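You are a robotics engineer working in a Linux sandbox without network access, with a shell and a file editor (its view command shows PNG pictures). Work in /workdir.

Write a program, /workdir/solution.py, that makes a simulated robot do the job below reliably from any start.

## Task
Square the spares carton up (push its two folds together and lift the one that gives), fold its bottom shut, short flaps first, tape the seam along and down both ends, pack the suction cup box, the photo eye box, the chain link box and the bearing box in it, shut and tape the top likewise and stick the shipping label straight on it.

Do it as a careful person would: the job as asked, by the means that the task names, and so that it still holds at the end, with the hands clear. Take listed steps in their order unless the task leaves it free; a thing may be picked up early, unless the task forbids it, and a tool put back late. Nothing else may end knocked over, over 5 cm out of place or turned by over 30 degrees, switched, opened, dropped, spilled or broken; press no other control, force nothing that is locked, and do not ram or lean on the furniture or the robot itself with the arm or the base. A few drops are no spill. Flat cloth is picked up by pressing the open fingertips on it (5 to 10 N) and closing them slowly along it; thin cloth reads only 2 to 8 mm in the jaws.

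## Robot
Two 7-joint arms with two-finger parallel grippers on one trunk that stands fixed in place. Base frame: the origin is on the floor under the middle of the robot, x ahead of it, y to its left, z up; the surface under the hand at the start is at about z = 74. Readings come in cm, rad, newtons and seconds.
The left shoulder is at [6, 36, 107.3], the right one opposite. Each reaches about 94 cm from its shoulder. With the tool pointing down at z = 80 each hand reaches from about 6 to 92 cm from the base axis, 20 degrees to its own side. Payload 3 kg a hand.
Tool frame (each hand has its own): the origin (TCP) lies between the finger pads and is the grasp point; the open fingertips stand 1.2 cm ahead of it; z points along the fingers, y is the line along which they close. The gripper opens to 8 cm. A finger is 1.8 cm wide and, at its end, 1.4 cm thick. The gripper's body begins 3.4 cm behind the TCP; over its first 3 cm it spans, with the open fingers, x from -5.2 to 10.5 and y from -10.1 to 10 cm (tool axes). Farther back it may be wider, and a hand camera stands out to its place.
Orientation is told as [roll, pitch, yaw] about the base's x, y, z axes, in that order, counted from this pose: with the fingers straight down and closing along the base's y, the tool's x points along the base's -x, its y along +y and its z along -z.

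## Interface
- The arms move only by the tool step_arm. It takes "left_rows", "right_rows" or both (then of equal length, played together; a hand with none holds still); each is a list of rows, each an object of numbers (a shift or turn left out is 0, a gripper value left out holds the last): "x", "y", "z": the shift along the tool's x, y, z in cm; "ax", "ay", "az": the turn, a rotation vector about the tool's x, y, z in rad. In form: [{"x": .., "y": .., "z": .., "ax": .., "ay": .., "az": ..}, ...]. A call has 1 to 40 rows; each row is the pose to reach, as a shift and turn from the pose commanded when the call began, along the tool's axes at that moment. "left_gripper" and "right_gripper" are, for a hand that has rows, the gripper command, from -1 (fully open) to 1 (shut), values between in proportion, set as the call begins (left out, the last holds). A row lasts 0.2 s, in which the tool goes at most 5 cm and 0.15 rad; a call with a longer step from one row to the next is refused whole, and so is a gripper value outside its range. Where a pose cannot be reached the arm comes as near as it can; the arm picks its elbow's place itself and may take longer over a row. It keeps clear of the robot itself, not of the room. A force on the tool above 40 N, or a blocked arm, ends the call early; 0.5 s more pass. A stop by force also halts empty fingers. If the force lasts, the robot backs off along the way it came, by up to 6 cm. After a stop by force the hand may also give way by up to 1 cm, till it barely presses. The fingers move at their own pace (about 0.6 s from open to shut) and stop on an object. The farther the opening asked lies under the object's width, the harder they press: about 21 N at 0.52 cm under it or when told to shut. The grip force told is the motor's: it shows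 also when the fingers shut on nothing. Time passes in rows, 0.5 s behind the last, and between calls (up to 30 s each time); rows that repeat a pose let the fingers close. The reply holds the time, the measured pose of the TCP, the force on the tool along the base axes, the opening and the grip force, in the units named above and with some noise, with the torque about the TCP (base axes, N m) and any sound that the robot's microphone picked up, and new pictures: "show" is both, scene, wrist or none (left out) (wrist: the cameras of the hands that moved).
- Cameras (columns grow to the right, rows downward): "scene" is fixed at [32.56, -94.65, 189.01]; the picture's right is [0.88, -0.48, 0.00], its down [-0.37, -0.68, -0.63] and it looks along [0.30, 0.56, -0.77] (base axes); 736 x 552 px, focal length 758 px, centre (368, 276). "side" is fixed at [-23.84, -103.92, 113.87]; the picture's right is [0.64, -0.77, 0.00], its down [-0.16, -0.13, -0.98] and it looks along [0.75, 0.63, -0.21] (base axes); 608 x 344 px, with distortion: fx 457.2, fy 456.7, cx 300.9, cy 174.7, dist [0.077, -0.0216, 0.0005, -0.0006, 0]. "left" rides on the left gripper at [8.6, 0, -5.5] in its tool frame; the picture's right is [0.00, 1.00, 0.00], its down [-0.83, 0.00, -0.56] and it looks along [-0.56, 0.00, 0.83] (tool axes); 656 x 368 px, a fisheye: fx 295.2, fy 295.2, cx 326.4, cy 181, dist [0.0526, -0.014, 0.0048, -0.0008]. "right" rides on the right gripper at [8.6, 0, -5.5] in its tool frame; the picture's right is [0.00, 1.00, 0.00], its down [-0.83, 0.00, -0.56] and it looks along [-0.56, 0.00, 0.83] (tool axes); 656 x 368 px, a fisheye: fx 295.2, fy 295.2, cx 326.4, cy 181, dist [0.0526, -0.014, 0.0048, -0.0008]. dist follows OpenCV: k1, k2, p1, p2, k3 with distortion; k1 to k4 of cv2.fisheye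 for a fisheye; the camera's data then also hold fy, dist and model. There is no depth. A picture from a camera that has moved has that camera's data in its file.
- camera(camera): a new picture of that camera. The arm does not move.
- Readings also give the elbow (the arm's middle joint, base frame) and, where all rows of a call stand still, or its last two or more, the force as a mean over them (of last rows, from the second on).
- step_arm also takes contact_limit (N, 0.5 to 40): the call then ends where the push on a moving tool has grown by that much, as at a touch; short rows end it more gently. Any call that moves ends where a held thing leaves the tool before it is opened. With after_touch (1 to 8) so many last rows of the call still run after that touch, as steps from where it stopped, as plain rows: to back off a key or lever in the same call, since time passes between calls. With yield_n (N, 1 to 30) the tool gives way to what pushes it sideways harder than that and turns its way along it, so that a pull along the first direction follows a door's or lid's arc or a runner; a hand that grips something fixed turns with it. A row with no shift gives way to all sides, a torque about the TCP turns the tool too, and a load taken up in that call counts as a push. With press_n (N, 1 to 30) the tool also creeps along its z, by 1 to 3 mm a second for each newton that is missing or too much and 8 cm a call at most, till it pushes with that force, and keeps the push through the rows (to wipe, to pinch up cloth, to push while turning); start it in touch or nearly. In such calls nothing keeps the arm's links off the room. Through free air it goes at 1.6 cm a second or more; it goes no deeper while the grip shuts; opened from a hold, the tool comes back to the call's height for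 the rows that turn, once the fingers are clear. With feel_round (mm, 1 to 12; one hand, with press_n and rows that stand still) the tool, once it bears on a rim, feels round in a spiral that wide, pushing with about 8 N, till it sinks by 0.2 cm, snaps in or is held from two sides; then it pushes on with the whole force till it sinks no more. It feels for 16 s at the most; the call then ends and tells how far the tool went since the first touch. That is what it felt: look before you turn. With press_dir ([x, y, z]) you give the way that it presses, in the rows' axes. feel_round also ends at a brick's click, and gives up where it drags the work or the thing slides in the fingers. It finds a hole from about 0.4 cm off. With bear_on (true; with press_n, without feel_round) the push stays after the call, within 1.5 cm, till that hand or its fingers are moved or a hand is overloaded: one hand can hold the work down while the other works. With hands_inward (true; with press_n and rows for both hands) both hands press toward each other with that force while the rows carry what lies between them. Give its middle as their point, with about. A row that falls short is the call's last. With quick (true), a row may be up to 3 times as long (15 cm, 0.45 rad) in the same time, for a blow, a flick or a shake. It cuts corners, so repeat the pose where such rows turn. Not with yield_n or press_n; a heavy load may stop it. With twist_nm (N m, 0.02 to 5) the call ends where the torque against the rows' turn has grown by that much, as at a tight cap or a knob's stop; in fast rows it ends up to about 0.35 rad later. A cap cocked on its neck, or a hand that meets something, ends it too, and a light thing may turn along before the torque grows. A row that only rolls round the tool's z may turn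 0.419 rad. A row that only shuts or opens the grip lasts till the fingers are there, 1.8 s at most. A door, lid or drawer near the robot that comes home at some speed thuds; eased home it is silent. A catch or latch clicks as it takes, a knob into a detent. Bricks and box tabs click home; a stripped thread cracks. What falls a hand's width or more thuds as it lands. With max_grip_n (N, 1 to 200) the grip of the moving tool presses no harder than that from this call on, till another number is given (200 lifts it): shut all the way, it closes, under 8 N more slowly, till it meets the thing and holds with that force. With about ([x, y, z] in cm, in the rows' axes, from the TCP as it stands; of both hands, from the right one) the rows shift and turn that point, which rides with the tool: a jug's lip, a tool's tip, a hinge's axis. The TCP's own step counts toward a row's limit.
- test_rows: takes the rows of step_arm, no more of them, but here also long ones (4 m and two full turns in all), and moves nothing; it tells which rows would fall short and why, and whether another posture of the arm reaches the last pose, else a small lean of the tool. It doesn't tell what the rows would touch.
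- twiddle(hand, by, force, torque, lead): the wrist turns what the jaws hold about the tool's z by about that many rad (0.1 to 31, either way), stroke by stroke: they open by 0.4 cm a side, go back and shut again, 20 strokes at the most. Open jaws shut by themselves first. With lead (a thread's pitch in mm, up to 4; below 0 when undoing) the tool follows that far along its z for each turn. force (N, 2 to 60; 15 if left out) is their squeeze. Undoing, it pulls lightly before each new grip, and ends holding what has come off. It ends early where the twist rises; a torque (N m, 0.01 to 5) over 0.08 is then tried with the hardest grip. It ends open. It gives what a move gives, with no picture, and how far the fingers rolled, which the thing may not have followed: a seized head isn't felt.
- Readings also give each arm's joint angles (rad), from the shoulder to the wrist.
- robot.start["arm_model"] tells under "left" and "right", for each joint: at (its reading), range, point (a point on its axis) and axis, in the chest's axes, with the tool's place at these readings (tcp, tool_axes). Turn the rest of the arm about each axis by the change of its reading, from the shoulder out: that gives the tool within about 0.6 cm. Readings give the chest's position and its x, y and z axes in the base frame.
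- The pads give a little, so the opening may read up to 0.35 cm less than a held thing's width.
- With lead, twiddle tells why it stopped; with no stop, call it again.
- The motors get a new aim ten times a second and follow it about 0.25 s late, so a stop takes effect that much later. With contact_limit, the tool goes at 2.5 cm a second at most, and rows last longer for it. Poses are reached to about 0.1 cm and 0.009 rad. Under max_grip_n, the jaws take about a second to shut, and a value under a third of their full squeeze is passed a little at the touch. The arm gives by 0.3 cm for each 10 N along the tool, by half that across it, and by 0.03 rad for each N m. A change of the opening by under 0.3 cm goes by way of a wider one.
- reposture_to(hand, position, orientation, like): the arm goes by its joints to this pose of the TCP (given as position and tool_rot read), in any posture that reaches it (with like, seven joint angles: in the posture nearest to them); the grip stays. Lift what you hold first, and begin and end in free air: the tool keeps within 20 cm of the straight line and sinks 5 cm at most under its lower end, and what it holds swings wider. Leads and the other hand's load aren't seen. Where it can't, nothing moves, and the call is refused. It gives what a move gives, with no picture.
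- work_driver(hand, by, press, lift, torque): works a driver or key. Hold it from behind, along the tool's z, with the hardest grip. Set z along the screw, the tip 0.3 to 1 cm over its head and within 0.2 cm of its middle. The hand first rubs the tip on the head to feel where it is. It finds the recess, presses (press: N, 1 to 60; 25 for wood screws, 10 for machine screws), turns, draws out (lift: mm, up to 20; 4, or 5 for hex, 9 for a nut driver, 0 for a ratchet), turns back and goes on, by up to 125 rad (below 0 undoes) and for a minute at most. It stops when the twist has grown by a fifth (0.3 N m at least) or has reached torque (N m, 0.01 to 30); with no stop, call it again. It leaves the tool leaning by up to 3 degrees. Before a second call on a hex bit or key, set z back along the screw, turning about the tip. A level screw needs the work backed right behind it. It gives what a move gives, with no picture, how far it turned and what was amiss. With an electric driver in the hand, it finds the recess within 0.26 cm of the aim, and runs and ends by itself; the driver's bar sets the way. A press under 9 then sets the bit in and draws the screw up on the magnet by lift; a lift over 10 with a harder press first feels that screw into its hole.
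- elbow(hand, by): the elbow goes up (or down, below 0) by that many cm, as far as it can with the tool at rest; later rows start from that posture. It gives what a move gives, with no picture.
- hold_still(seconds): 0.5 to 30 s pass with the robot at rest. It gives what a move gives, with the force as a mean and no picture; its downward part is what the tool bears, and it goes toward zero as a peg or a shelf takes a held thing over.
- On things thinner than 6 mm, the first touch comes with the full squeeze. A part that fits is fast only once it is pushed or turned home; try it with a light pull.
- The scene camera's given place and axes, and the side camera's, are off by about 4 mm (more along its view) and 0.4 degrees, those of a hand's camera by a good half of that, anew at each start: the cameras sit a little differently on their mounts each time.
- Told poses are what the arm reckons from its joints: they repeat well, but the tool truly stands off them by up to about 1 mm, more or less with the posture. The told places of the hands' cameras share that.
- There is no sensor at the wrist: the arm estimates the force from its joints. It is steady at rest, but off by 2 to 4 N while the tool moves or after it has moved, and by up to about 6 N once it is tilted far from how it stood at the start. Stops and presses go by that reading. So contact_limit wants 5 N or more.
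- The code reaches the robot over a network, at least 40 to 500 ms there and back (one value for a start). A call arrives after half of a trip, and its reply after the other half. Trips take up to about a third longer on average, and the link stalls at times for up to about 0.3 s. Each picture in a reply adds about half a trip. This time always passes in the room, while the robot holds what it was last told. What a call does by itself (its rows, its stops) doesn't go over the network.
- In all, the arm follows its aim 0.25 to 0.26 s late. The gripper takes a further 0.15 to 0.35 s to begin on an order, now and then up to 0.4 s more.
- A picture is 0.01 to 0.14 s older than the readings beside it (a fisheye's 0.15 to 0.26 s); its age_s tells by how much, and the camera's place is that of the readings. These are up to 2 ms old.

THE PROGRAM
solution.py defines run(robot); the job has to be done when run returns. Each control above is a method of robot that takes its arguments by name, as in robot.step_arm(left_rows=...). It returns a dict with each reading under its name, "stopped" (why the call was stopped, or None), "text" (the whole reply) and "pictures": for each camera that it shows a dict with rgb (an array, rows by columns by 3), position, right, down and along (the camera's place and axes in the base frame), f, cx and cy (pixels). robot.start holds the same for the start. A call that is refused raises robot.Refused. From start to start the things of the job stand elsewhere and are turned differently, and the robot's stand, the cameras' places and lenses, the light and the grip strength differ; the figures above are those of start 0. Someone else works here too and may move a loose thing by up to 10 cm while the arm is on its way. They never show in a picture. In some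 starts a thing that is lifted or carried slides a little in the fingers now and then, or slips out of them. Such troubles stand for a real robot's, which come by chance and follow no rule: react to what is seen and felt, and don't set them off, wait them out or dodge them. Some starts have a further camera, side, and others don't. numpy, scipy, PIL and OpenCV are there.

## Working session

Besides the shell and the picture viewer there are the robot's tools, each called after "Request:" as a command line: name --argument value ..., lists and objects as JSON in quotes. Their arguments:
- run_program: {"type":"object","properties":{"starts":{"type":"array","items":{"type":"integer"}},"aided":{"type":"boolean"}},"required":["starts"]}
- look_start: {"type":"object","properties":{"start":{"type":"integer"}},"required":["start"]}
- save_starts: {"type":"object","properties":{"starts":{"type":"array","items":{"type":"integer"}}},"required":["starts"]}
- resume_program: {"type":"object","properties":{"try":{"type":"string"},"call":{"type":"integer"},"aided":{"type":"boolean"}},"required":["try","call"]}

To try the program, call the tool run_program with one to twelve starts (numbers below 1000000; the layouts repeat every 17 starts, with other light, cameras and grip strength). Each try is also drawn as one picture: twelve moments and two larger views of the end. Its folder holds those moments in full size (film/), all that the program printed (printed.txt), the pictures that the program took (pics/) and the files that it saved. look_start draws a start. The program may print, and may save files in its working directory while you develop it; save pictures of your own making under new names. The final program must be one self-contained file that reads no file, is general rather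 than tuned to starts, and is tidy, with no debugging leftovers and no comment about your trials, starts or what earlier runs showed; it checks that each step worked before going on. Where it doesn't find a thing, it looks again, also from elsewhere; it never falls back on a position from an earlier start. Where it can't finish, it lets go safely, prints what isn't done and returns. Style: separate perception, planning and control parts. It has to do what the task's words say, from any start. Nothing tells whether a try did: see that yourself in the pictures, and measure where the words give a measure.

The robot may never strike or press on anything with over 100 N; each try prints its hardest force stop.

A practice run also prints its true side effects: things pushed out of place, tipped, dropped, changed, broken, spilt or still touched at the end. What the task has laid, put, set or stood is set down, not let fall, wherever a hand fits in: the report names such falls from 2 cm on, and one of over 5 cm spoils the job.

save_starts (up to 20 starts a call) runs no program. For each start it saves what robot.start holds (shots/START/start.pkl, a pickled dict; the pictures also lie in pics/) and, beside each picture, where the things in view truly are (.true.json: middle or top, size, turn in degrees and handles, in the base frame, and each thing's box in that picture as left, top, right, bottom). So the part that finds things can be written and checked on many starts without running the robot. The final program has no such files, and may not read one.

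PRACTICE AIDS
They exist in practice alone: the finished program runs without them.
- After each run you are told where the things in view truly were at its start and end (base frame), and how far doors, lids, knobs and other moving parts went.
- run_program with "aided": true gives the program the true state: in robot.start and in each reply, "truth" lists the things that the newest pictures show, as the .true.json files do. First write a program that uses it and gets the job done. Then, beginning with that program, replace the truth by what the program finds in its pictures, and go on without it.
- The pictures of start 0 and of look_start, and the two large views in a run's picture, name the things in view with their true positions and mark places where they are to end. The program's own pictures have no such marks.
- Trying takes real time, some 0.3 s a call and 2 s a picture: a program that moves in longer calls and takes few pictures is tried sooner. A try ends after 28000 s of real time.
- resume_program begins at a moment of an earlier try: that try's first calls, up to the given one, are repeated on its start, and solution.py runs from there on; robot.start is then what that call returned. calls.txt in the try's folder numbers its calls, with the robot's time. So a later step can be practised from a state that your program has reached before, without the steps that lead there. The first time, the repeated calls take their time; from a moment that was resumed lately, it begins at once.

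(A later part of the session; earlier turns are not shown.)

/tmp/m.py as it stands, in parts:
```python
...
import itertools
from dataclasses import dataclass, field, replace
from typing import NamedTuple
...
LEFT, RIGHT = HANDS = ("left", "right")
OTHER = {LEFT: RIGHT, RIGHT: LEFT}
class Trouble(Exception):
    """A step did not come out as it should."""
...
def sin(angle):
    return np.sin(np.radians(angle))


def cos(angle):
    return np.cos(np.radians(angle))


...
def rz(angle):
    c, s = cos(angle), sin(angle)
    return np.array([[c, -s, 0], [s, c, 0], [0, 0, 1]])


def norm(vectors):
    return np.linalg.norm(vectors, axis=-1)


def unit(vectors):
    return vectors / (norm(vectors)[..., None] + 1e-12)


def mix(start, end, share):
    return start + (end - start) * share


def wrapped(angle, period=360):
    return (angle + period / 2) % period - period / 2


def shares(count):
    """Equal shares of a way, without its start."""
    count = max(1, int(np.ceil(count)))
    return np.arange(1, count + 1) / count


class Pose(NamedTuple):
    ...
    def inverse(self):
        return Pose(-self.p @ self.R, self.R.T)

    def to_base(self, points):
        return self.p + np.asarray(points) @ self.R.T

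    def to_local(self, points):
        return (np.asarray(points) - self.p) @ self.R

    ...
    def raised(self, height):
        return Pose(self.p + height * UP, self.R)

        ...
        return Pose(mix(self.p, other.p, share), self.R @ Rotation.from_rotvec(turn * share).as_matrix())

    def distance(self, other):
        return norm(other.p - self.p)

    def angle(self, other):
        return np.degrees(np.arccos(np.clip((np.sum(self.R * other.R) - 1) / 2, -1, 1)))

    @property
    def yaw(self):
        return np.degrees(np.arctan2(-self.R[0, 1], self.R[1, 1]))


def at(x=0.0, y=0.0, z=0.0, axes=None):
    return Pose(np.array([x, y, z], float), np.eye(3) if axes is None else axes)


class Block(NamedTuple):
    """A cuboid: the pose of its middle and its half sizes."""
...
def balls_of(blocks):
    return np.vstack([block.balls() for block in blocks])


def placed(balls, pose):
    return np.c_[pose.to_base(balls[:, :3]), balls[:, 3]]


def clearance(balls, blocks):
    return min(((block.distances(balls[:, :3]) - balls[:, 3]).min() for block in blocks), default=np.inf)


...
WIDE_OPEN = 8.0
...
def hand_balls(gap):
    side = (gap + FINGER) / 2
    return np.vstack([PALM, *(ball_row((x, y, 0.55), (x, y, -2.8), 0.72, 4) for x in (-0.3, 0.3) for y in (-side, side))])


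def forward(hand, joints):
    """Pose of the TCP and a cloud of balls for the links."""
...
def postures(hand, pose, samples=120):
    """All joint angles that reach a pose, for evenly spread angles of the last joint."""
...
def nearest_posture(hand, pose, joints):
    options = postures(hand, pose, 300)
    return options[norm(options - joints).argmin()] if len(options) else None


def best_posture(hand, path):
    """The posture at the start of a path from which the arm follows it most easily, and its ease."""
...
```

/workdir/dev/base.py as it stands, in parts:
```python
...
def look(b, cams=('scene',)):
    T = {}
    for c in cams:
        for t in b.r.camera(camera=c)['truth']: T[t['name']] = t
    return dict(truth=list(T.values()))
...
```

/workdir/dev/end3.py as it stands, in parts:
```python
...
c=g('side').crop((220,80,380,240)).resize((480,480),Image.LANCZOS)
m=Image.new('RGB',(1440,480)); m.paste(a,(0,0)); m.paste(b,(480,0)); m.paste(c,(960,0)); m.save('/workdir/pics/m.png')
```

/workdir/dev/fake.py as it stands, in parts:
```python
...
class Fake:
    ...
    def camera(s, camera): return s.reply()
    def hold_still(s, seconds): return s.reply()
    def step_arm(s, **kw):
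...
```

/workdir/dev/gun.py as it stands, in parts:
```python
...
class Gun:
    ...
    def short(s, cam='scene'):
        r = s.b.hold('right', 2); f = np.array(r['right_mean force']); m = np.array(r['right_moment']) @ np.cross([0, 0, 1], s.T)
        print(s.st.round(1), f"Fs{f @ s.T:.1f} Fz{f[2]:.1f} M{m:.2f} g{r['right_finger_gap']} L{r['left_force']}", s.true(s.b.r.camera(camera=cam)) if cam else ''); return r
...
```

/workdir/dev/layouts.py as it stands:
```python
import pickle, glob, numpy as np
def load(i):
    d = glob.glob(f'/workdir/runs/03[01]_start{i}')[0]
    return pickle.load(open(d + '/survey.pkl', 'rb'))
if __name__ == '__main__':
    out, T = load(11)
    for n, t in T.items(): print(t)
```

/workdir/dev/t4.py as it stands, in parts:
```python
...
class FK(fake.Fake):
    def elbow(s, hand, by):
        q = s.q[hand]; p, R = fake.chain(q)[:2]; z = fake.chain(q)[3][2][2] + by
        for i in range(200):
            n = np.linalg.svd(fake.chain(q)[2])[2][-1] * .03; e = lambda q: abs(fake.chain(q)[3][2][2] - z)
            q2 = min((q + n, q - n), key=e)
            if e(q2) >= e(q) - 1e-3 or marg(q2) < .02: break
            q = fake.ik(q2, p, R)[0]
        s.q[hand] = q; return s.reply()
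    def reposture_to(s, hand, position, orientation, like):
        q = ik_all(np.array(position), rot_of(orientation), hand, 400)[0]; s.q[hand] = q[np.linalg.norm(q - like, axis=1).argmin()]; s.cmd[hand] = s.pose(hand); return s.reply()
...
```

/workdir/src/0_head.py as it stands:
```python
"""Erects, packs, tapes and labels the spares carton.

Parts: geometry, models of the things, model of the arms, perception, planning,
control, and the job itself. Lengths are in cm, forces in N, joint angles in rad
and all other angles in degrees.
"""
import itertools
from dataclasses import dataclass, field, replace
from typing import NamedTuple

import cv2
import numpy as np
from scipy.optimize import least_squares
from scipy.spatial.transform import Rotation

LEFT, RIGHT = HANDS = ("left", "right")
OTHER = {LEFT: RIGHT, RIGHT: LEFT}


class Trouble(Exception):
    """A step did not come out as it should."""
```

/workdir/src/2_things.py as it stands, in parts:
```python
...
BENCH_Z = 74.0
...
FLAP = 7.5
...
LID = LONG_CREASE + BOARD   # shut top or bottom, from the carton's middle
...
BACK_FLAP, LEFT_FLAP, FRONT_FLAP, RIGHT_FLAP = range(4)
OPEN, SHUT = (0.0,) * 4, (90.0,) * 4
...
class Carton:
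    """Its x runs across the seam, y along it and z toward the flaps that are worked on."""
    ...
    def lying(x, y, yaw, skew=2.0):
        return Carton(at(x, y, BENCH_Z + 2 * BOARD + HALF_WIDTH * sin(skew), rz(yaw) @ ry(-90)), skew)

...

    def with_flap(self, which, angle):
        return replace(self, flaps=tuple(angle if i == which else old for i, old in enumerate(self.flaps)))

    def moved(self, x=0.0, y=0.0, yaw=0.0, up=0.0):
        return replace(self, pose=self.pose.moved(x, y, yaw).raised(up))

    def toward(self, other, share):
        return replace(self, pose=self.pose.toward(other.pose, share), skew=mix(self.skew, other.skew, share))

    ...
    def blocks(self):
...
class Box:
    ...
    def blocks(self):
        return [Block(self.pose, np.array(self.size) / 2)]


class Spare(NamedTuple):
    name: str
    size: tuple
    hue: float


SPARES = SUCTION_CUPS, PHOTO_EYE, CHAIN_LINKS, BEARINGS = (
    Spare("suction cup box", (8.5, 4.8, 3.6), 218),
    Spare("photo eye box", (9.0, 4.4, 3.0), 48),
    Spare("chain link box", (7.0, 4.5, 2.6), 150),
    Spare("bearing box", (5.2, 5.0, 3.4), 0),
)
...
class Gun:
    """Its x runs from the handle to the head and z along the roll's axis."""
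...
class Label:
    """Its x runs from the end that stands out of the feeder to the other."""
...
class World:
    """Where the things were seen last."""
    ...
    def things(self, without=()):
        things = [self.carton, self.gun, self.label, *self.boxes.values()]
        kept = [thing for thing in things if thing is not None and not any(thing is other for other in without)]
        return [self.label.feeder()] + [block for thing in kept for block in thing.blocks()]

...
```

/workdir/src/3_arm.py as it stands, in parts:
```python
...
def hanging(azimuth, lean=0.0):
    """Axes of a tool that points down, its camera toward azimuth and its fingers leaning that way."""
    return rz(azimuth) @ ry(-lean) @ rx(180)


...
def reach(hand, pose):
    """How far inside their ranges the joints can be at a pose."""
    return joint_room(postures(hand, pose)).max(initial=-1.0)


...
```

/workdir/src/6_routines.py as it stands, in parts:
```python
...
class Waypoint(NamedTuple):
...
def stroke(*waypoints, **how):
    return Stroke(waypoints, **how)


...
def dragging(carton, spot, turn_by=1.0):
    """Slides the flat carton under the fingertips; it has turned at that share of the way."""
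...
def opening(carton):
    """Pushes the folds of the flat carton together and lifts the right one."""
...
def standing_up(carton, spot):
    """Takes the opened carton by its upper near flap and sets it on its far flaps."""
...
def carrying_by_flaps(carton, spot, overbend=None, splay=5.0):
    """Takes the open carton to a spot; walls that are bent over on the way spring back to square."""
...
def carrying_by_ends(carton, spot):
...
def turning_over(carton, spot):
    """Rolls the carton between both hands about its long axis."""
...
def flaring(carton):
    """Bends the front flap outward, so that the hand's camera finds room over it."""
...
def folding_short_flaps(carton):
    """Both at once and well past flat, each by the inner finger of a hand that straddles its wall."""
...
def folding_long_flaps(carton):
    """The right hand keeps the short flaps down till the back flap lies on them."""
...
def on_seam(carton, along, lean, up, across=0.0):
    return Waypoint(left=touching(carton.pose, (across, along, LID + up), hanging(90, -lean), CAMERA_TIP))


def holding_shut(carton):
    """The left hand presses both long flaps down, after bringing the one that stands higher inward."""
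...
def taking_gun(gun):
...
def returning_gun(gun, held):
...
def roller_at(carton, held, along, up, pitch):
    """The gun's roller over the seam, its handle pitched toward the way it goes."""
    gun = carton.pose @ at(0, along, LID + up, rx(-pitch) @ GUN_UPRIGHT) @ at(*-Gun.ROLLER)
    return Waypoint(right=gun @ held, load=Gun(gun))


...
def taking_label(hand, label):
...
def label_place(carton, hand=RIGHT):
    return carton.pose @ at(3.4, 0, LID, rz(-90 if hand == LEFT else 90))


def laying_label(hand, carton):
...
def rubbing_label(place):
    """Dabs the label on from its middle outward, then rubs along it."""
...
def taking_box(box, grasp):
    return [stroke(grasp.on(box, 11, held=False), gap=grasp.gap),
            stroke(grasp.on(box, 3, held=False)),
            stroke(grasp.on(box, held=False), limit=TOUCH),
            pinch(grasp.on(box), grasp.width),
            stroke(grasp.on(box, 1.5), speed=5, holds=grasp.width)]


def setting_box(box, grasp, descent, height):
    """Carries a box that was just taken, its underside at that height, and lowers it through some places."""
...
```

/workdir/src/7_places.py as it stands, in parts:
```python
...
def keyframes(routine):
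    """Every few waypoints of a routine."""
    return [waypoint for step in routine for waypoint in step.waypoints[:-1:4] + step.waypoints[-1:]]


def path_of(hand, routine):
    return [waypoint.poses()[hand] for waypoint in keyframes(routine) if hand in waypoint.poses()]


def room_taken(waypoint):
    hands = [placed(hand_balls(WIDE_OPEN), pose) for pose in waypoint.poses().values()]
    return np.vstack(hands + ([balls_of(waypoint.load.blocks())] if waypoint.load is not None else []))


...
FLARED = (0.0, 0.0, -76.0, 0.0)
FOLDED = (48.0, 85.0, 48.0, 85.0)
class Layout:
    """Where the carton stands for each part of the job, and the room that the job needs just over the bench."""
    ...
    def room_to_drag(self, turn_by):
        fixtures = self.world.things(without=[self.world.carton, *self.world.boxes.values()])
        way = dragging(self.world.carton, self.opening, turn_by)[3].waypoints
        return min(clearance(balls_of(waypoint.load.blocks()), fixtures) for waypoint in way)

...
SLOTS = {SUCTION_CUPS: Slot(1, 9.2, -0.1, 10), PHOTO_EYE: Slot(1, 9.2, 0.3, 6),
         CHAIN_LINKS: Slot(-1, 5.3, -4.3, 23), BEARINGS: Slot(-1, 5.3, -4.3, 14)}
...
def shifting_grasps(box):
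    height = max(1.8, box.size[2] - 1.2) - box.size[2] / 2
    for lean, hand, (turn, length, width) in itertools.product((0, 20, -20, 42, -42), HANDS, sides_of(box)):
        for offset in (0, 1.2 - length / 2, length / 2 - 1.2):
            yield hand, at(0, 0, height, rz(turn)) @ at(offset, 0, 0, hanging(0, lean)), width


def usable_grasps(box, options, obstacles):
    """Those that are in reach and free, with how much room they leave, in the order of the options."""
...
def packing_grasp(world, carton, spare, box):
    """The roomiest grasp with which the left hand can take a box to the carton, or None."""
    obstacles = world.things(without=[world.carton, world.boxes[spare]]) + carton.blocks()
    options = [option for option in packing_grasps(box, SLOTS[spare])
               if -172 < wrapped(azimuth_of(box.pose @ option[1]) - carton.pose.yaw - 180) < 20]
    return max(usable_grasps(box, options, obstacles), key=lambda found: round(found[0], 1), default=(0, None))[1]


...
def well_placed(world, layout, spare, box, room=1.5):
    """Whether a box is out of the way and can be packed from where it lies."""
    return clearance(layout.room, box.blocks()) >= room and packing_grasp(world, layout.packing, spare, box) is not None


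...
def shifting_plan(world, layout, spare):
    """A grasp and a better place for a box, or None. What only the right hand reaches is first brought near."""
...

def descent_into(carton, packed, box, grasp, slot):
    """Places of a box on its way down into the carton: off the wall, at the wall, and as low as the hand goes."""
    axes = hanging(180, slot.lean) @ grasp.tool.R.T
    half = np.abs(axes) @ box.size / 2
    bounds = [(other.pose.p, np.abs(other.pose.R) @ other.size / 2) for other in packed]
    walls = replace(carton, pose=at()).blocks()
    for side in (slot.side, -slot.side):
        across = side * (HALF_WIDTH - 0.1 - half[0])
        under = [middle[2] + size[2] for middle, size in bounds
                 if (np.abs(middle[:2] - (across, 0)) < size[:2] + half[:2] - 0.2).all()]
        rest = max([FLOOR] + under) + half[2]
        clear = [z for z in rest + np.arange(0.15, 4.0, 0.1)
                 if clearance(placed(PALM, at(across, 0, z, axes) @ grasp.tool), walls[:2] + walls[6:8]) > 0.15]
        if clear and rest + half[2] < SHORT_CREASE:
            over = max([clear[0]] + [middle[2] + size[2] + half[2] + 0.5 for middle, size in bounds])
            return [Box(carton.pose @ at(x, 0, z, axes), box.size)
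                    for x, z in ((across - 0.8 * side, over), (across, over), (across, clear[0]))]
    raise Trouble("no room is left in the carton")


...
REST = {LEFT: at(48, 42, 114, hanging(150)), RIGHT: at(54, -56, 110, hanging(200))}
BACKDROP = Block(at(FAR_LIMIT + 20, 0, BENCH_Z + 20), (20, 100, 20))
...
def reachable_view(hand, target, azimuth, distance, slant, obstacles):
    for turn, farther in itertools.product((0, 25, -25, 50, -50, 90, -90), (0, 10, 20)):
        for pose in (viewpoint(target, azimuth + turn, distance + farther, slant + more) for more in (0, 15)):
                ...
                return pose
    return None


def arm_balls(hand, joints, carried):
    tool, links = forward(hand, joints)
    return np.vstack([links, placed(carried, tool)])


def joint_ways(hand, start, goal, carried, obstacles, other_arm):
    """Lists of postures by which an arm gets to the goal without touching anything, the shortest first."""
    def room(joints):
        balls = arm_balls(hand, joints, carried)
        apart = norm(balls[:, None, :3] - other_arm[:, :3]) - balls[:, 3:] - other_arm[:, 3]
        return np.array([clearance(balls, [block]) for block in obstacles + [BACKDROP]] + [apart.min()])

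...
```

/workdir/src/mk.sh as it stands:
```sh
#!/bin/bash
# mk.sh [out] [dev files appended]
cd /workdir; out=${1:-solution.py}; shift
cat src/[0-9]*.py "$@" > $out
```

```bash
cd /workdir; cat > src/4_camera.py <<'E'


# ======================================================== perception: pictures

class Picture:
    """A hand camera's fisheye picture; the camera's x points right, its y down and its z ahead."""

    def __init__(self, data, hand, mounting, occluders):
        self.hand, self.rgb = hand, np.asarray(data["rgb"], np.uint8)
        axes = np.column_stack([data["right"], data["down"], data["along"]])
        self.told = Pose(np.array(data["position"], float), Rotation.from_matrix(axes).as_matrix())
        self.pose = self.told @ mounting
        self.focal, self.centre = np.array([data["f"], data["fy"]]), np.array([data["cx"], data["cy"]])
        self.bend = [*data["dist"][::-1], 1.0]
        self.occluders = occluders      # balls

    def pixels(self, points):
        local = self.pose.to_local(points)
        off_axis = np.arctan2(norm(local[..., :2]), local[..., 2]).clip(max=1.45)[..., None]
        return self.centre + self.focal * unit(local[..., :2]) * off_axis * np.polyval(self.bend, off_axis ** 2)

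    def local_rays(self, pixels):
        flat = (pixels - self.centre) / self.focal
        off_axis = bent = norm(flat)[..., None]
        for _ in range(8):
            off_axis = bent / np.polyval(self.bend, off_axis ** 2)
        return np.concatenate([unit(flat) * np.sin(off_axis), np.cos(off_axis)], -1)

    def on_level(self, pixels, height):
        rays = self.local_rays(pixels) @ self.pose.R.T
        return self.pose.p + rays * ((height - self.pose.p[2]) / np.minimum(rays[..., 2:], -0.02))
E
cat >> src/7_places.py <<'E'


# ================================================ planning: what to do next

def is_at(carton, spot, within=3.0):
    return norm((carton.pose.p - spot.pose.p)[:2]) < within and abs(wrapped(carton.pose.yaw - spot.pose.yaw)) < 2.5 * within


def to_square(carton, layout):
    """The next routine for the carton as it is, and the carton as it should then be; None when that is done."""
    if carton.lies:
        if not is_at(carton, layout.opening, 3.0 if carton.skew < 18 else 5.0):
            return dragging(carton, layout.opening, layout.drag_turn), layout.opening
        if carton.skew < 18:
            return opening(carton), Carton.lying(*carton.pose.p[:2] + (0, 1.2), carton.pose.yaw, 26)
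        spot = replace(layout.standing, skew=carton.skew)
        return standing_up(carton, spot), spot
    if abs(carton.skew - 90) > 6:
        return carrying_by_flaps(carton, layout.folding, 137 if carton.skew < 90 else 70), layout.folding
    return None


def to_shut(carton, folding, taping):
    back, left, front, right = carton.flaps
    if min(back, front) < 25:
        if max(carton.flaps) < 25 and not is_at(carton, folding):
            return carrying_by_flaps(carton, folding), folding
        if min(left, right) < 56:
            return folding_short_flaps(carton), replace(carton, flaps=(back, 68.0, front, 68.0))
        return folding_long_flaps(carton), replace(carton, flaps=FOLDED)
    if not is_at(carton, taping, 2.0):
        return carrying_by_ends(carton, taping), replace(taping, flaps=carton.flaps)
    return None


def to_receive(carton, layout):
    if carton.flaps == SHUT:
        if not is_at(carton, layout.taping, 4.0):
            return carrying_by_ends(carton, layout.taping), replace(layout.taping, flaps=SHUT)
        return turning_over(carton, layout.turned), layout.turned
    if not is_at(carton, layout.packing, 2.0):
        return carrying_by_flaps(carton, layout.packing, splay=20), replace(layout.packing, flaps=carton.flaps)
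    if carton.flaps[FRONT_FLAP] > -68:
        return flaring(carton), carton.with_flap(FRONT_FLAP, FLARED[FRONT_FLAP])
    return None


def label_hand(label):
    return max(HANDS, key=lambda hand: min(0.4, *(reach(hand, pose) for pose in path_of(hand, taking_label(hand, label)))))
E
python3 - <<'E'
s=open('/workdir/src/2_things.py').read()
s=s.replace('''    def with_flap(''','''    @property
    def lies(self):
        return self.pose.R[2, 2] < 0.5

    def with_flap(''')
open('/workdir/src/2_things.py','w').write(s)
E
cat > src/8_control.py <<'E'


# ===================================================================== control

class Arms:
    """Moves the arms, and keeps track of the poses that they were last told."""

    ROW_TIME, ROW_TURN, MOST_ROWS = 0.2, 7.0, 40
    GIVE = np.array([0.015, 0.015, 0.03])   # cm for each newton, along the tool's axes

    def __init__(self, robot):
        self.robot = robot
        self.readings = robot.hold_still(seconds=0.5)
        self.aims = {hand: self.pose(hand) for hand in HANDS}
        self.mountings = {hand: at() for hand in HANDS}     # of the cameras, from their told places
        self.loads = dict.fromkeys(HANDS)                   # balls in the tool's frame
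        self.sounds = ""

    def pose(self, hand):
        turn = Rotation.from_euler("xyz", self.readings[f"{hand}_tool_rot"]).as_matrix()
        return Pose(np.array(self.readings[f"{hand}_position"], float), turn @ hanging(180))

    def joints(self, hand):
        return np.array(self.readings[f"{hand}_joint angles"])

    def gap(self, hand):
        return self.readings[f"{hand}_finger_gap"]

    def force(self, hand):
        return np.array(self.readings.get(f"{hand}_mean force", self.readings[f"{hand}_force"]))

    def carried(self, hand):
        balls = hand_balls(self.gap(hand))
        return balls if self.loads[hand] is None else np.vstack([balls, self.loads[hand]])

    def balls(self, hand):
        return np.vstack([forward(hand, self.joints(hand))[1], placed(self.carried(hand), self.pose(hand))])

    def pictures(self, hands):
        self.readings = self.robot.hold_still(seconds=0.5)
        return [Picture(self.robot.camera(camera=hand)["pictures"][hand], hand, self.mountings[hand],
                        np.vstack([self.balls(OTHER[hand]), placed(hand_balls(self.gap(hand)), self.pose(hand))]))
                for hand in hands]

    def play(self, step):
        """Plays a stroke; raises Trouble where it is cut short."""
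        paths = {hand: [self.aims[hand]] for hand in step.waypoints[0].poses()}
        for waypoint in step.waypoints:
            legs = {hand: (paths[hand][-1], goal) for hand, goal in waypoint.poses().items()}
            rows = max(max(start.distance(goal) / (step.speed * self.ROW_TIME), start.angle(goal) / self.ROW_TURN)
                       for start, goal in legs.values())
            for hand, (start, goal) in legs.items():
                paths[hand] += [start.toward(goal, share) for share in shares(rows)]
        paths = {hand: path[1:] + path[-1:] * round(step.dwell / self.ROW_TIME) for hand, path in paths.items()}
        for first in range(0, max(map(len, paths.values())), self.MOST_ROWS):
            self.send({hand: path[first:first + self.MOST_ROWS] for hand, path in paths.items()}, step)
        for hand, path in paths.items():
            if step.holds is not None and not max(step.holds - 0.5, step.holds / 2) <= self.gap(hand) <= step.holds + 0.4:
                raise Trouble(f"the {hand} hand does not hold what it should")
            if step.press is not None and self.pose(hand).distance(path[-1]) > 1.8:
                raise Trouble(f"the {hand} hand did not meet what it was to press on")

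    def send(self, paths, step):
        orders = {} if step.limit is None else {"contact_limit": step.limit}
        for hand, path in paths.items():
            aim = self.aims[hand]
            pressed = np.zeros(3) if step.press is None else unit(step.press) @ aim.R
            rows = [np.r_[pose.p - pressed * (pose.p @ pressed), Rotation.from_matrix(pose.R).as_rotvec()]
                    for pose in (aim.inverse() @ pose for pose in path)]
            orders[f"{hand}_rows"] = [dict(zip(("x", "y", "z", "ax", "ay", "az"), row.tolist())) for row in rows]
            if step.gap is not None:
                orders[f"{hand}_gripper"] = float(1 - 2 * step.gap / WIDE_OPEN)
            if step.press is not None:
                orders.update(press_n=float(norm(step.press)), press_dir=pressed.tolist())
        self.readings = self.robot.step_arm(**orders)
        self.sounds += str(self.readings.get("heard", ""))
        stopped = self.readings["stopped"] or next((key for key in self.readings if "out of reach" in key), None)
        for hand, path in paths.items():
            self.aims[hand] = self.likely_aim(hand, path[-1]) if stopped or step.press is not None else path[-1]
        if stopped:
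            raise Trouble(stopped)

    def likely_aim(self, hand, asked):
        """After a stop or a press, the robot aims where it stands but for what it gives under the push."""
        pose = self.pose(hand)
        return Pose(pose.to_base(-self.GIVE * (self.force(hand) @ pose.R)), asked.R if pose.angle(asked) < 1.5 else pose.R)

    def feel(self, waypoints, direction, push):
        """Goes through the right hand's waypoints till it is pushed that hard; gives the number of the last one."""
        for number, waypoint in enumerate(waypoints):
            self.play(stroke(waypoint, speed=3, dwell=0.4))
            if number < 2:
                free = self.force(RIGHT)
            elif (self.force(RIGHT) - free) @ direction >= push:
                return number
        raise Trouble("nothing is felt where the carton should be")

    def travel(self, hand, pose, posture, obstacles):
        """Takes an arm by its joints to a pose; tells whether it found a way."""
        if self.aims[hand].distance(pose) < 3 and np.abs(self.joints(hand) - posture).max() < 0.35:
            self.play(stroke(Waypoint(**{hand: pose})))
            return True
        for refusals in range(3):
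            ways = joint_ways(hand, self.joints(hand), posture, self.carried(hand), obstacles, self.balls(OTHER[hand]))
            way = next(itertools.islice(ways, refusals, None), None)
            if way is None:
                return False
            stops = [mix(first, second, share) for first, second in zip(way, way[1:])
                     for share in shares(np.abs(second - first).max() / 0.9)]
            try:
                for joints in stops[:-1]:
                    self.reposture(hand, forward(hand, joints)[0], joints)
                self.reposture(hand, pose, posture)
                return True
            except self.robot.Refused:
                continue
        return False

    def reposture(self, hand, pose, joints):
        turn = Rotation.from_matrix(pose.R @ hanging(180)).as_euler("xyz")
        self.readings = self.robot.reposture_to(hand=hand, position=pose.p.tolist(), orientation=turn.tolist(),
                                                like=joints.tolist())
        self.aims[hand] = self.likely_aim(hand, pose) if self.readings["stopped"] else pose
        if self.readings["stopped"]:
            raise Trouble(self.readings["stopped"])

    def lower_elbow(self, hand, by):
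        self.readings = self.robot.elbow(hand=hand, by=-by)
E
cat > src/9_job.py <<'E'


# ===================================================================== the job

TRIES = 4
SURVEY = {LEFT: [((72, 12), 180), ((70, 8), 235), ((70, 8), 100)],          # places on the bench, and from which side
          RIGHT: [((78, -56), 180), ((72, -30), 180), ((72, -30), 270), ((72, -30), 110)]}
TAPING_POSTURE = np.array([-1.1, 1.5, 1.5, 1.35, -0.5, 0.9, -3.4])          # elbow out: one sweep does the whole seam


class Job:
    def __init__(self, robot):
        self.arms = Arms(robot)
        self.world = self.layout = None

    def steps(self):
        return [("finding the things", self.survey),
                ("clearing room for the carton", self.clear_room),
                ("squaring the carton up", lambda: self.work(lambda carton: to_square(carton, self.layout))),
                ("folding the bottom", lambda: self.work(lambda carton: to_shut(carton, self.layout.folding, self.layout.taping))),
                ("taping the bottom", self.tape),
                ("turning the carton over", lambda: self.work(lambda carton: to_receive(carton, self.layout))),
                *((f"packing the {spare.name}", lambda spare=spare: self.pack(spare)) for spare in SPARES),
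                ("folding the top", lambda: self.work(lambda carton: to_shut(carton, self.layout.packing, self.layout.sealing))),
                ("taping the top", self.tape),
                ("sticking the label on", self.stick_label)]

    # ------------------------------------------------------------------ moving

    def obstacles(self):
        return self.world.obstacles() if self.world else [Block(at(100, 0, BENCH_Z), (50, 100, 12))]

    def go(self, paths, postures=None):
        """Takes hands to the starts of their paths, in postures that suit them."""
        goals = {hand: (path[0], best_posture(hand, path)[0] if postures is None else postures[hand])
                 for hand, path in paths.items()}
        if any(posture is None for _, posture in goals.values()):
            raise Trouble("the work is out of reach")
        for making_way in (None, None, *HANDS):
            if making_way is not None and OTHER[making_way] in goals:
                self.arms.travel(making_way, REST[making_way], best_posture(making_way, [REST[making_way]])[0], self.obstacles())
            waiting = [hand for hand in goals if self.arms.aims[hand] is not goals[hand][0]]
            if all([self.arms.travel(hand, *goals[hand], self.obstacles()) for hand in sorted(waiting, key=lambda hand: hand == making_way)]):
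                return
        raise Trouble("there is no free way for the arms")

    def rest(self, *hands):
        self.go({hand: [REST[hand]] for hand in hands})

    def go_to_start(self, routine):
        hands = routine[0].waypoints[0].poses()
        idle = [hand for hand in HANDS if hand not in hands and self.arms.loads[hand] is None]
        if idle and in_the_way(self.arms.balls(idle[0]), routine):
            self.rest(*idle)
        self.go({hand: path_of(hand, routine) for hand in hands})
        self.arms.play(routine[0])

    def perform(self, routine):
        for step in routine:
            self.arms.play(step)

    def close_in(self, plan, look):
        """Goes to the start of a routine and looks from there, till the thing is where it was planned for."""
        routine = plan()
        for _ in range(TRIES):
            self.go_to_start(routine)
            look(self.arms.pictures(routine[0].waypoints[0].poses()))
            routine = plan()
            if all(self.arms.aims[hand].distance(pose) < 2 and self.arms.aims[hand].angle(pose) < 10
                   for hand, pose in routine[0].waypoints[0].poses().items()):
                return routine
        raise Trouble("the thing does not stay in its place")

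    def let_go(self):
        """Opens the hands a little and lifts them off the work."""
        for hand in HANDS:
            self.arms.loads[hand] = None
            with suppress(Trouble):
                self.arms.play(stroke(Waypoint(**{hand: self.arms.aims[hand]}), gap=min(WIDE_OPEN, self.arms.gap(hand) + 1.5), dwell=0.6))
        for hand in HANDS:
            aim = self.arms.aims[hand]
            with suppress(Trouble):
                self.arms.play(stroke(Waypoint(**{hand: (aim @ at(z=-3)).raised(np.clip(104 - aim.p[2], 0, 20))})))

    # ----------------------------------------------------------------- looking

    def view(self, target, azimuths, distance=42, slant=30):
        """Pictures of a point, by hand from these sides."""
        poses = {hand: reachable_view(hand, target, azimuth, distance, slant, self.obstacles()) for hand, azimuth in azimuths.items()}
        poses = {hand: [pose] for hand, pose in poses.items() if pose is not None}
        self.go(poses)
        return self.arms.pictures(poses)

    def view_bench(self, count=None):
        pictures = []
        for hand, views in SURVEY.items():
            for place, azimuth in views[:count]:
                pictures += self.view(np.r_[place, BENCH_Z], {hand: azimuth}, 48, 20)
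            self.rest(hand)
        return pictures

    def search(self, find, pictures=()):
        """What `find` sees in these pictures or, failing that, from other places."""
        found = find(pictures) if pictures else None
        for count in (2, None):
            if found is None:
                found = find(self.view_bench(count))
        if found is None:
            raise Trouble("a thing is not to be seen")
        return found

    def survey(self):
        pictures = self.view_bench()
        self.arms.mountings = calibrate(pictures)
        self.world = self.search(find_world, pictures)
        self.layout = Layout(self.world)

    def look_at_carton(self, *guesses):
        guess = guesses[0]
        pictures = self.view(guess.pose.p, {LEFT: guess.pose.yaw + 115, RIGHT: guess.pose.yaw - 115}, slant=35)
        self.world.carton = self.search(lambda pictures: find_carton(pictures, guesses), pictures)
        return pictures

    def confirm_carton(self, pictures):
        seen = track_carton(pictures, self.world.carton)
        if seen is None:
            self.look_at_carton(self.world.carton)
        else:
            self.world.carton = seen

    def look_at_box(self, spare, pictures=()):
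        self.world.boxes[spare] = self.search(lambda pictures: find_box(pictures, spare), pictures)

    def look_at_gun(self, pictures=()):
        self.world.gun = self.search(find_gun, pictures)

    def look_at_label(self, pictures=()):
        self.world.label = self.search(find_label, pictures)

    # ------------------------------------------------------------------ carton

    def work(self, next_move):
        """Does what the carton needs next and looks at it again, till it needs nothing more."""
        def plan():
            move = next_move(self.world.carton)
            if move is None:
                raise Trouble("the carton has changed")
            return move[0]

        for _ in range(2 * TRIES + 1):
            if next_move(self.world.carton) is None:
                return
            result = self.world.carton
            try:
                routine = self.close_in(plan, self.confirm_carton)
                result = next_move(self.world.carton)[1]
                self.perform(routine)
            except Trouble as trouble:
                self.note(trouble)
                self.let_go()
            before, self.world.carton = self.world.carton, result
            self.look_at_carton(result, before)
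        raise Trouble("the carton does not come out as it should")

    # ------------------------------------------------------------------- boxes

    def clear_room(self):
        for _ in range(TRIES * len(SPARES)):
            misplaced = [spare for spare, box in self.world.boxes.items() if not well_placed(self.world, self.layout, spare, box)]
            if not misplaced:
                return
            if not any(self.shift(spare) for spare in sorted(misplaced, key=lambda spare: -self.world.boxes[spare].pose.p[1])):
                break
        raise Trouble("a box cannot be moved out of the way")

    def take(self, spare, grasp, onward):
        """Picks a box up; gives None where it was found to have been moved."""
        planned = self.world.boxes[spare]
        self.go_to_start(taking_box(planned, grasp) + onward)
        self.look_at_box(spare, self.arms.pictures([grasp.hand]))
        box = self.world.boxes[spare] = self.world.boxes[spare].turned_like(planned)
        if box.pose.distance(planned.pose) > 1.2 or box.pose.angle(planned.pose) > 10:
            return None
        self.go_to_start(taking_box(box, grasp) + onward)
        self.perform(taking_box(box, grasp))
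        return box

    def shift(self, spare):
        """Moves a box to a better place; tells whether there was a way to try."""
        plan = shifting_plan(self.world, self.layout, spare)
        if plan is None:
            return False
        grasp, place = plan
        height = carrying_height(self.world, spare, grasp, place)
        try:
            box = self.take(spare, grasp, setting_box(self.world.boxes[spare], grasp, [place], height))
            if box is None:
                return True
            self.perform(setting_box(box, grasp, [replace(place, pose=place.pose.raised(0.15))], height))
            self.arms.play(stroke(grasp.on(place, 12, held=False)))
        except Trouble as trouble:
            self.note(trouble)
            self.let_go()
        self.look_at_box(spare, self.arms.pictures([grasp.hand]))
        return True

    def pack(self, spare):
        for _ in range(2 * TRIES):
            self.work(lambda carton: to_receive(carton, self.layout))
            grasp = packing_grasp(self.world, self.world.carton, spare, self.world.boxes[spare])
            if grasp is None and not self.shift(spare):
                break
            if grasp is not None and self.put_in(spare, grasp):
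                return
        raise Trouble("the box does not get into the carton")

    def put_in(self, spare, grasp):
        world, height = self.world, BENCH_Z + 2 * LID + FLAP + 2

        def setting():
            descent = descent_into(world.carton, world.packed.values(), world.boxes[spare], grasp, SLOTS[spare])
            return setting_box(world.boxes[spare], grasp, descent, height)

        try:
            if self.take(spare, grasp, setting()) is None:
                return False
            self.arms.play(setting()[0])
            pictures = self.arms.pictures([LEFT])
            world.carton = track_carton(pictures, world.carton) or world.carton
            self.perform(setting()[1:])
        except Trouble as trouble:
            self.note(trouble)
            self.let_go()
        pictures = self.view(world.carton.pose.p, {LEFT: world.carton.pose.yaw + 180}, 36, 8)
        self.confirm_carton(pictures)
        inside = find_packed(pictures, world.carton, spare)
        if inside is None:
            self.look_at_box(spare)
            return False
        world.packed[spare] = inside
        del world.boxes[spare]
        return True

    # -------------------------------------------------------------------- tape

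    def tape(self):
        for _ in range(TRIES):
            try:
                self.perform(self.close_in(lambda: taking_gun(self.world.gun), self.look_at_gun))
                self.use_gun()
            except Trouble as trouble:
                self.note(trouble)
                self.let_go()
            pictures = self.look_at_carton(replace(self.world.carton, flaps=SHUT), self.world.carton)
            if is_taped(pictures, self.world.carton):
                self.world.carton = replace(self.world.carton, flaps=SHUT)
                return
        raise Trouble("the tape does not cover the seam and both its ends")

    def use_gun(self):
        world, arms = self.world, self.arms
        home, world.gun, held = world.gun, None, GUN_HELD
        arms.loads[RIGHT] = balls_of(Gun(held.inverse()).blocks())
        ready = roller_at(world.carton, held, -18, 4, -45).right
        self.go({RIGHT: [ready]}, {RIGHT: nearest_posture(RIGHT, ready, TAPING_POSTURE)})
        held = find_held_gun(self.view((ready @ held.inverse()).p, {LEFT: 170}, 38, 60), arms.aims[RIGHT], held)
        self.perform(self.close_in(lambda: holding_shut(world.carton), self.confirm_carton))
        world.carton = replace(world.carton, flaps=SHUT)
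        self.run_tape(world.carton, held)
        routine = returning_gun(home, held)
        self.go_to_start(routine)
        self.perform(routine)
        arms.loads[RIGHT], world.gun = None, home

    def run_tape(self, carton, held):
        """One strip: up the right end, along the seam and down the left end, the left hand holding the carton."""
        arms, (_, along, up) = self.arms, carton.pose.R.T

        def roll(*stations, speed=3.0):
            nonlocal station
            waypoints = []
            for goal in np.array(stations):
                count = max(norm((goal - station)[:2]) / (speed * Arms.ROW_TIME), abs(goal - station)[2] / 4)
                waypoints += [roller_at(carton, held, *mix(station, goal, share)) for share in shares(count)]
                station = goal
            arms.play(stroke(*waypoints, speed=20, holds=2 * Gun.HANDLE.half[1]))

        def press(deepest, count, direction, push):
            nonlocal station
            stations = np.linspace(station, deepest, count)
            station = stations[arms.feel([roller_at(carton, held, *each) for each in stations], direction, push)]
            return station

        station = np.array([-18.0, 4, -45])
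        roll((-13.6, -4.2, -58))
        wall = press((-10.6, -3.8, -58), 13, -along, 4.8)[0]
        roll((wall, 1.1, -58), (wall - 1.3, -0.7, -58), speed=1.5)
        roll((wall - 1.1, 1.6, -30), (-10.2, 2.1, 7))
        top = press((-10.2, 0.3, 7), 13, up, 8)[1]
        roll((-4, top, 7), speed=2)
        arms.play(stroke(on_seam(carton, 5, 25, 10), speed=8))
        self.rest(LEFT)
        arms.lower_elbow(RIGHT, 20)
        roll((10.8, top, 7), (10.8, top + 0.7, 9), (12.9, top + 0.6, 70), (13.4, -0.6, 85))
        self.go({LEFT: [on_seam(carton, 0, 15, up).left for up in (12, 0)]})
        arms.play(stroke(on_seam(carton, 0, 15, -0.7), speed=7))
        wall = press((11.4, -0.6, 85), 14, along, 7)[0]
        roll((wall, -4.7, 85), (wall + 0.6, -4.7, 85), speed=1.5)
        arms.play(stroke(on_seam(carton, 0, 15, 12)))
        self.rest(LEFT)
        roll((17, -4.5, 60), (17, 15, 20), speed=4)

    # ------------------------------------------------------------------- label

    def stick_label(self):
        world, hand = self.world, label_hand(self.world.label)
        self.perform(self.close_in(lambda: taking_label(hand, world.label), self.look_at_label))
        self.arms.play(stroke(*laying_label(hand, world.carton)[0].waypoints))
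        self.view(label_place(world.carton).p, {OTHER[hand]: world.carton.pose.yaw + (-90 if hand == LEFT else 90)}, 40, 25)
        self.arms.pictures([hand])
        self.perform(laying_label(hand, world.carton))
        self.rest(LEFT)
        routine = rubbing_label(label_place(world.carton))
        self.go_to_start(routine)
        self.arms.pictures([RIGHT])
        self.perform(routine)
        self.look_at_carton(world.carton)

    def note(self, trouble):
        print(f"Trying again: {trouble}")


def run(robot):
    job = Job(robot)
    steps = job.steps()
    for number, (_, step) in enumerate(steps):
        try:
            step()
        except (Trouble, robot.Refused) as trouble:
            job.let_go()
            print(f"Stopped: {trouble}. Not done: {', '.join(name for name, _ in steps[number:])}.")
            break
    with suppress(Trouble):
        job.rest(*HANDS)
E
python3 - <<'E'
s=open('/workdir/src/0_head.py').read()
s=s.replace("from dataclasses","from contextlib import suppress\nfrom dataclasses")
open('/workdir/src/0_head.py','w').write(s)
s=open('/workdir/src/2_things.py').read()
s=s.replace('''        return [Block(self.pose, np.array(self.size) / 2)]
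''','''        return [Block(self.pose, np.array(self.size) / 2)]

    def turned_like(self, other):
        """The same box, told by those of its axes that are nearest to another's."""
        quarters = int(round((other.pose.yaw - self.pose.yaw) / 90))
        length, width, height = self.size
        return Box(self.pose.moved(yaw=90 * quarters), (width, length, height) if quarters % 2 else self.size)
''')
open('/workdir/src/2_things.py','w').write(s)
s=open('/workdir/src/7_places.py').read()
s=s.replace('''def descent_into(''','''def carrying_height(world, spare, grasp, place):
    """The lowest level at which a box passes over everything on its way."""
    box = world.boxes[spare]
    for height in BENCH_Z + np.array([2.5, 5.5, 9.5, 20.0]):
        way = setting_box(box, grasp, [place], height)[0].waypoints
        if clearance(np.vstack([room_taken(waypoint) for waypoint in way]), world.things(without=[box])) > 1.5:
            break
    return height


def descent_into(''')
s=s.replace('''def arm_balls(''','''def distance_between(balls, others):
    return (norm(balls[:, None, :3] - others[:, :3]) - balls[:, 3:] - others[:, 3]).min()


def in_the_way(balls, routine):
    wrists = [[*pose.to_base((0, 0, -12)), 14] for waypoint in keyframes(routine) for pose in waypoint.poses().values()]
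    return distance_between(balls, np.array(wrists)) < 6


def arm_balls(''')
s=s.replace('''        apart = norm(balls[:, None, :3] - other_arm[:, :3]) - balls[:, 3:] - other_arm[:, 3]
        return np.array([clearance(balls, [block]) for block in obstacles + [BACKDROP]] + [apart.min()])''','''        return np.array([clearance(balls, [block]) for block in obstacles + [BACKDROP]] + [distance_between(balls, other_arm)])''')
open('/workdir/src/7_places.py','w').write(s)
E
cat > dev/plan17.py <<'E'
import sys, time; sys.path.insert(0,'/workdir/dev')
import subprocess; subprocess.run(['/workdir/src/mk.sh','/tmp/m.py']); exec(open('/tmp/m.py').read())
from layouts import load
import os, pickle
EDGE={11:58,12:58.5,16:58.5}; LEFTE=[38,44,38,33,33,38,27,27,36,48,38,48,43,33,33,27,48]
def truths():
    if not os.path.exists('/tmp/T.pkl'): pickle.dump([load(i)[1] for i in range(17)],open('/tmp/T.pkl','wb'))
    return pickle.load(open('/tmp/T.pkl','rb'))
def world_of(i):
    T=truths()[i]; t=T['spares carton']; a=wrapped(t['yaw']+90); c=np.array(t['centre'])+rz(a)@[0,-7.5,0]
    g=[t for n,t in T.items() if 'gun' in n][0]; l=T['shipping label']
    return World(EDGE.get(i,54),LEFTE[i],Carton.lying(c[0],c[1],a),Gun(at(*g['centre'],rz(g['yaw']))),Label(at(*l['centre'],rz(l['yaw']+90))),{s:Box(at(*T[s.name]['centre'],rz(T[s.name]['yaw'])),s.size) for s in SPARES})
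def f(c): return f"({c.pose.p[0]:.0f},{c.pose.p[1]:.0f},{c.pose.yaw:.0f})"
if __name__=='__main__':
  for i in map(int,sys.argv[1:]) if sys.argv[1:] else range(17):
    t0=time.time(); w=world_of(i); L=Layout(w); t1=time.time()
    print(i,*(f(getattr(L,k)) for k in 'opening standing folding taping turned packing'.split()),f'drag{L.drag_turn} {L.room_to_drag(L.drag_turn):.1f} t{t1-t0:.1f}',end=' | ')
    for _ in range(10):
        bad=sorted([s for s,b in w.boxes.items() if not well_placed(w,L,s,b)],key=lambda s:-w.boxes[s].pose.p[1])
        if not bad: break
        for s in bad:
            p=shifting_plan(w,L,s)
            if p: print(s.name[:2],p[0].hand[0],f(w.boxes[s]),'>',f(p[1]),end='; '); w.boxes[s]=p[1]; break
        else: print('STUCK',[s.name[:2] for s in bad],end=' '); break
    print(f't{time.time()-t1:.1f}',flush=True)
E
timeout 550 python3 dev/plan17.py
```

```text
0 (59,-28,-0) (66,-18,20) (65,-14,58) (66,-16,30) (66,-15,5) (65,-7,57) drag1.0 6.4 t4.6 | be l (83,18,-81) > (80,24,-90); ch l (63,9,4) > (64,24,0); ph l (73,9,73) > (72,30,90); su r (76,-4,-122) > (76,12,-135); su l (76,12,-135) > (74,18,135); t2.3
1 (59,-28,-0) (66,-18,20) (65,-14,58) (66,-16,30) (66,-15,5) (65,-7,57) drag0.5 1.7 t4.8 | su l (62,9,61) > (72,34,90); t1.2
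2 (59,-28,-0) (66,-18,20) (65,-14,58) (66,-16,30) (66,-15,5) (65,-7,57) drag1.0 3.7 t3.1 | ph l (69,6,-162) > (70,24,180); be l (83,5,-12) > (80,24,0); su l (62,-4,-5) > (60,26,-90); ch l (79,-4,-15) > (78,16,0); t1.1
3 (59,-28,-0) (66,-18,20) (65,-14,58) (66,-16,30) (66,-15,5) (62,-7,57) drag1.0 0.9 t3.6 | ph l (62,15,-163) > (62,24,180); be l (69,-1,-164) > (72,24,180); su l (60,-4,-122) > (76,16,-135); STUCK ['ch'] t2.6
4 (59,-28,-0) (66,-18,20) (65,-14,58) (66,-16,30) (66,-15,5) (65,-7,57) drag1.0 4.8 t2.8 | ch l (67,15,35) > (66,24,45); be l (78,1,12) > (78,24,0); su l (62,-3,52) > (74,16,135); ph l (77,-10,-20) > (58,22,-90); t2.2
5 (59,-28,-0) (66,-18,20) (65,-14,58) (66,-16,30) (66,-15,5) (65,-7,57) drag1.0 5.3 t2.9 | ch l (75,4,11) > (76,30,0); su l (65,4,-78) > (58,32,-90); t0.8
6 (59,-28,-0) (66,-18,20) (65,-14,58) (66,-16,30) (66,-15,5) (65,-7,57) drag0.5 1.3 t3.1 | ph l (66,-2,112) > (66,22,180); be l (64,-13,-52) > (74,16,-45); STUCK ['ch', 'su'] t2.3
7 (59,-28,-0) (66,-18,20) (65,-14,58) (66,-16,30) (66,-15,5) (65,-7,57) drag1.0 4.5 t3.0 | ch r (73,-17,-27) > (72,12,0); ch l (72,12,0) > (72,22,0); STUCK ['ph', 'su', 'be'] t1.3
8 (59,-28,-0) (66,-18,20) (65,-14,58) (66,-16,30) (66,-15,5) (65,-7,57) drag1.0 6.0 t2.8 | ph l (59,2,-64) > (60,24,-45); be l (74,-3,-14) > (74,24,0); ch r (73,-11,48) > (74,12,45); ch l (74,12,45) > (68,30,45); su l (64,-15,179) > (76,16,180); t2.7
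9 (59,-28,-0) (66,-18,20) (65,-14,58) (66,-16,30) (66,-15,5) (65,-7,57) drag1.0 4.3 t2.7 | be l (78,23,38) > (78,24,0); ph l (62,22,85) > (60,24,90); ch l (71,8,150) > (70,32,180); t0.9
10 (59,-28,-0) (66,-18,20) (65,-14,58) (66,-16,30) (66,-15,5) (65,-7,57) drag1.0 7.6 t2.8 | su l (71,-3,-108) > (66,26,-90); be l (58,-9,-30) > (58,24,0); STUCK ['ch'] t0.9
11 (63,-28,-0) (66,-18,20) (65,-14,58) (66,-16,30) (66,-15,5) (65,-7,57) drag0.5 10.0 t2.3 | su l (63,10,8) > (64,30,0); ph l (76,9,68) > (76,24,90); STUCK ['be'] t0.8
12 (64,-28,-0) (66,-18,20) (66,-14,58) (66,-16,30) (66,-15,5) (66,-7,57) drag1.0 5.1 t3.4 | ph r (79,3,-105) > (76,4,180); ph l (76,4,180) > (78,24,135); su l (66,-3,-90) > (62,28,-90); t0.9
13 (59,-28,-0) (66,-18,20) (65,-14,58) (66,-16,30) (66,-15,5) (65,-7,57) drag1.0 1.3 t3.3 | ch l (65,3,175) > (64,24,180); be l (65,-7,134) > (72,28,135); su l (75,-8,171) > (76,22,-135); t1.0
14 (59,-28,-0) (66,-18,20) (63,-16,58) (65,-16,30) (63,-15,5) (62,-13,47) drag1.0 0.8 t10.2 | be r (68,-14,-126) > (60,8,-135); be l (60,8,-135) > (60,24,-135); STUCK ['su', 'ph'] t1.0
15 (59,-28,-0) (66,-18,20) (65,-14,58) (66,-16,30) (66,-15,5) (65,-7,57) drag1.0 4.5 t3.8 | ph l (77,-3,131) > (76,22,180); su l (62,-14,-87) > (76,14,0); be r (77,-17,97) > (66,12,90); be l (66,12,90) > (60,22,45); STUCK ['ch'] t3.5
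16 (64,-28,-0) (66,-18,20) (66,-14,58) (66,-16,30) (66,-15,5) (66,-7,57) drag1.0 7.9 t3.4 | su l (64,6,101) > (64,24,135); STUCK ['ch'] t0.6
```

```bash
cd /workdir; cat > /tmp/v.py <<'E'
import sys; sys.argv=sys.argv[:1]; __name__='x'
exec(open('/workdir/dev/plan17.py').read())
ims=[]
for i in (6,14,7):
    w=world_of(i); L=Layout(w); im=np.full((400,640,3),255,np.uint8); P=lambda p:(int((45-p[1])*7),int((102-p[0])*7))
    for b in L.room: cv2.circle(im,P(b),int(b[3]*7)+1,(200,200,200),-1)
    cv2.polylines(im,[np.array([P((102,w.left)),P((w.front,w.left)),P((w.front,-50))])],False,(0,0,0))
    for b in w.things(without=[w.carton]):
        cv2.polylines(im,[np.array([P(b.pose.to_base(np.array(b.half)*s)) for s in ((1,1,0),(1,-1,0),(-1,-1,0),(-1,1,0))])],True,(255,0,0))
    s=SUCTION_CUPS; w2=replace(w,boxes={s:w.boxes[s]})
    for x in range(56,90,2):
        for y in range(2,34,2):
            for yaw in (0,45,90,135):
                b=Box(at(x,y,75.8,rz(yaw)),s.size)
                if well_placed(w2,L,s,b,1.5): cv2.line(im,P(b.pose.to_base((.8,0,0))),P(b.pose.to_base((-.8,0,0))),(0,150,0))
    ims.append(im[:,:500])
cv2.imwrite('/workdir/pics/m.png',np.hstack(ims))
for i,s in ((6,SUCTION_CUPS),(7,BEARINGS),(7,SUCTION_CUPS),(7,PHOTO_EYE),(10,CHAIN_LINKS),(11,BEARINGS),(15,CHAIN_LINKS),(16,CHAIN_LINKS),(14,SUCTION_CUPS)):
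    w=world_of(i); b=w.boxes[s]; print(i,s.name,f(b),'label',f(w.label), len(list(usable_grasps(b,shifting_grasps(b),w.things(without=[b])))))
E
python3 /tmp/v.py
```

```text
6 suction cup box (94,-25,33) label (86,-7,-10) 0
7 bearing box (88,-20,85) label (86,-9,0) 0
7 suction cup box (76,-7,-112) label (86,-9,0) 0
7 photo eye box (80,4,-114) label (86,-9,0) 0
10 chain link box (91,-12,51) label (90,3,-27) 0
11 bearing box (90,-11,54) label (89,13,-25) 0
15 chain link box (90,-26,-20) label (86,-9,0) 0
16 chain link box (86,22,9) label (90,9,-31) 0
14 suction cup box (72,7,14) label (78,-6,-4) 0
```

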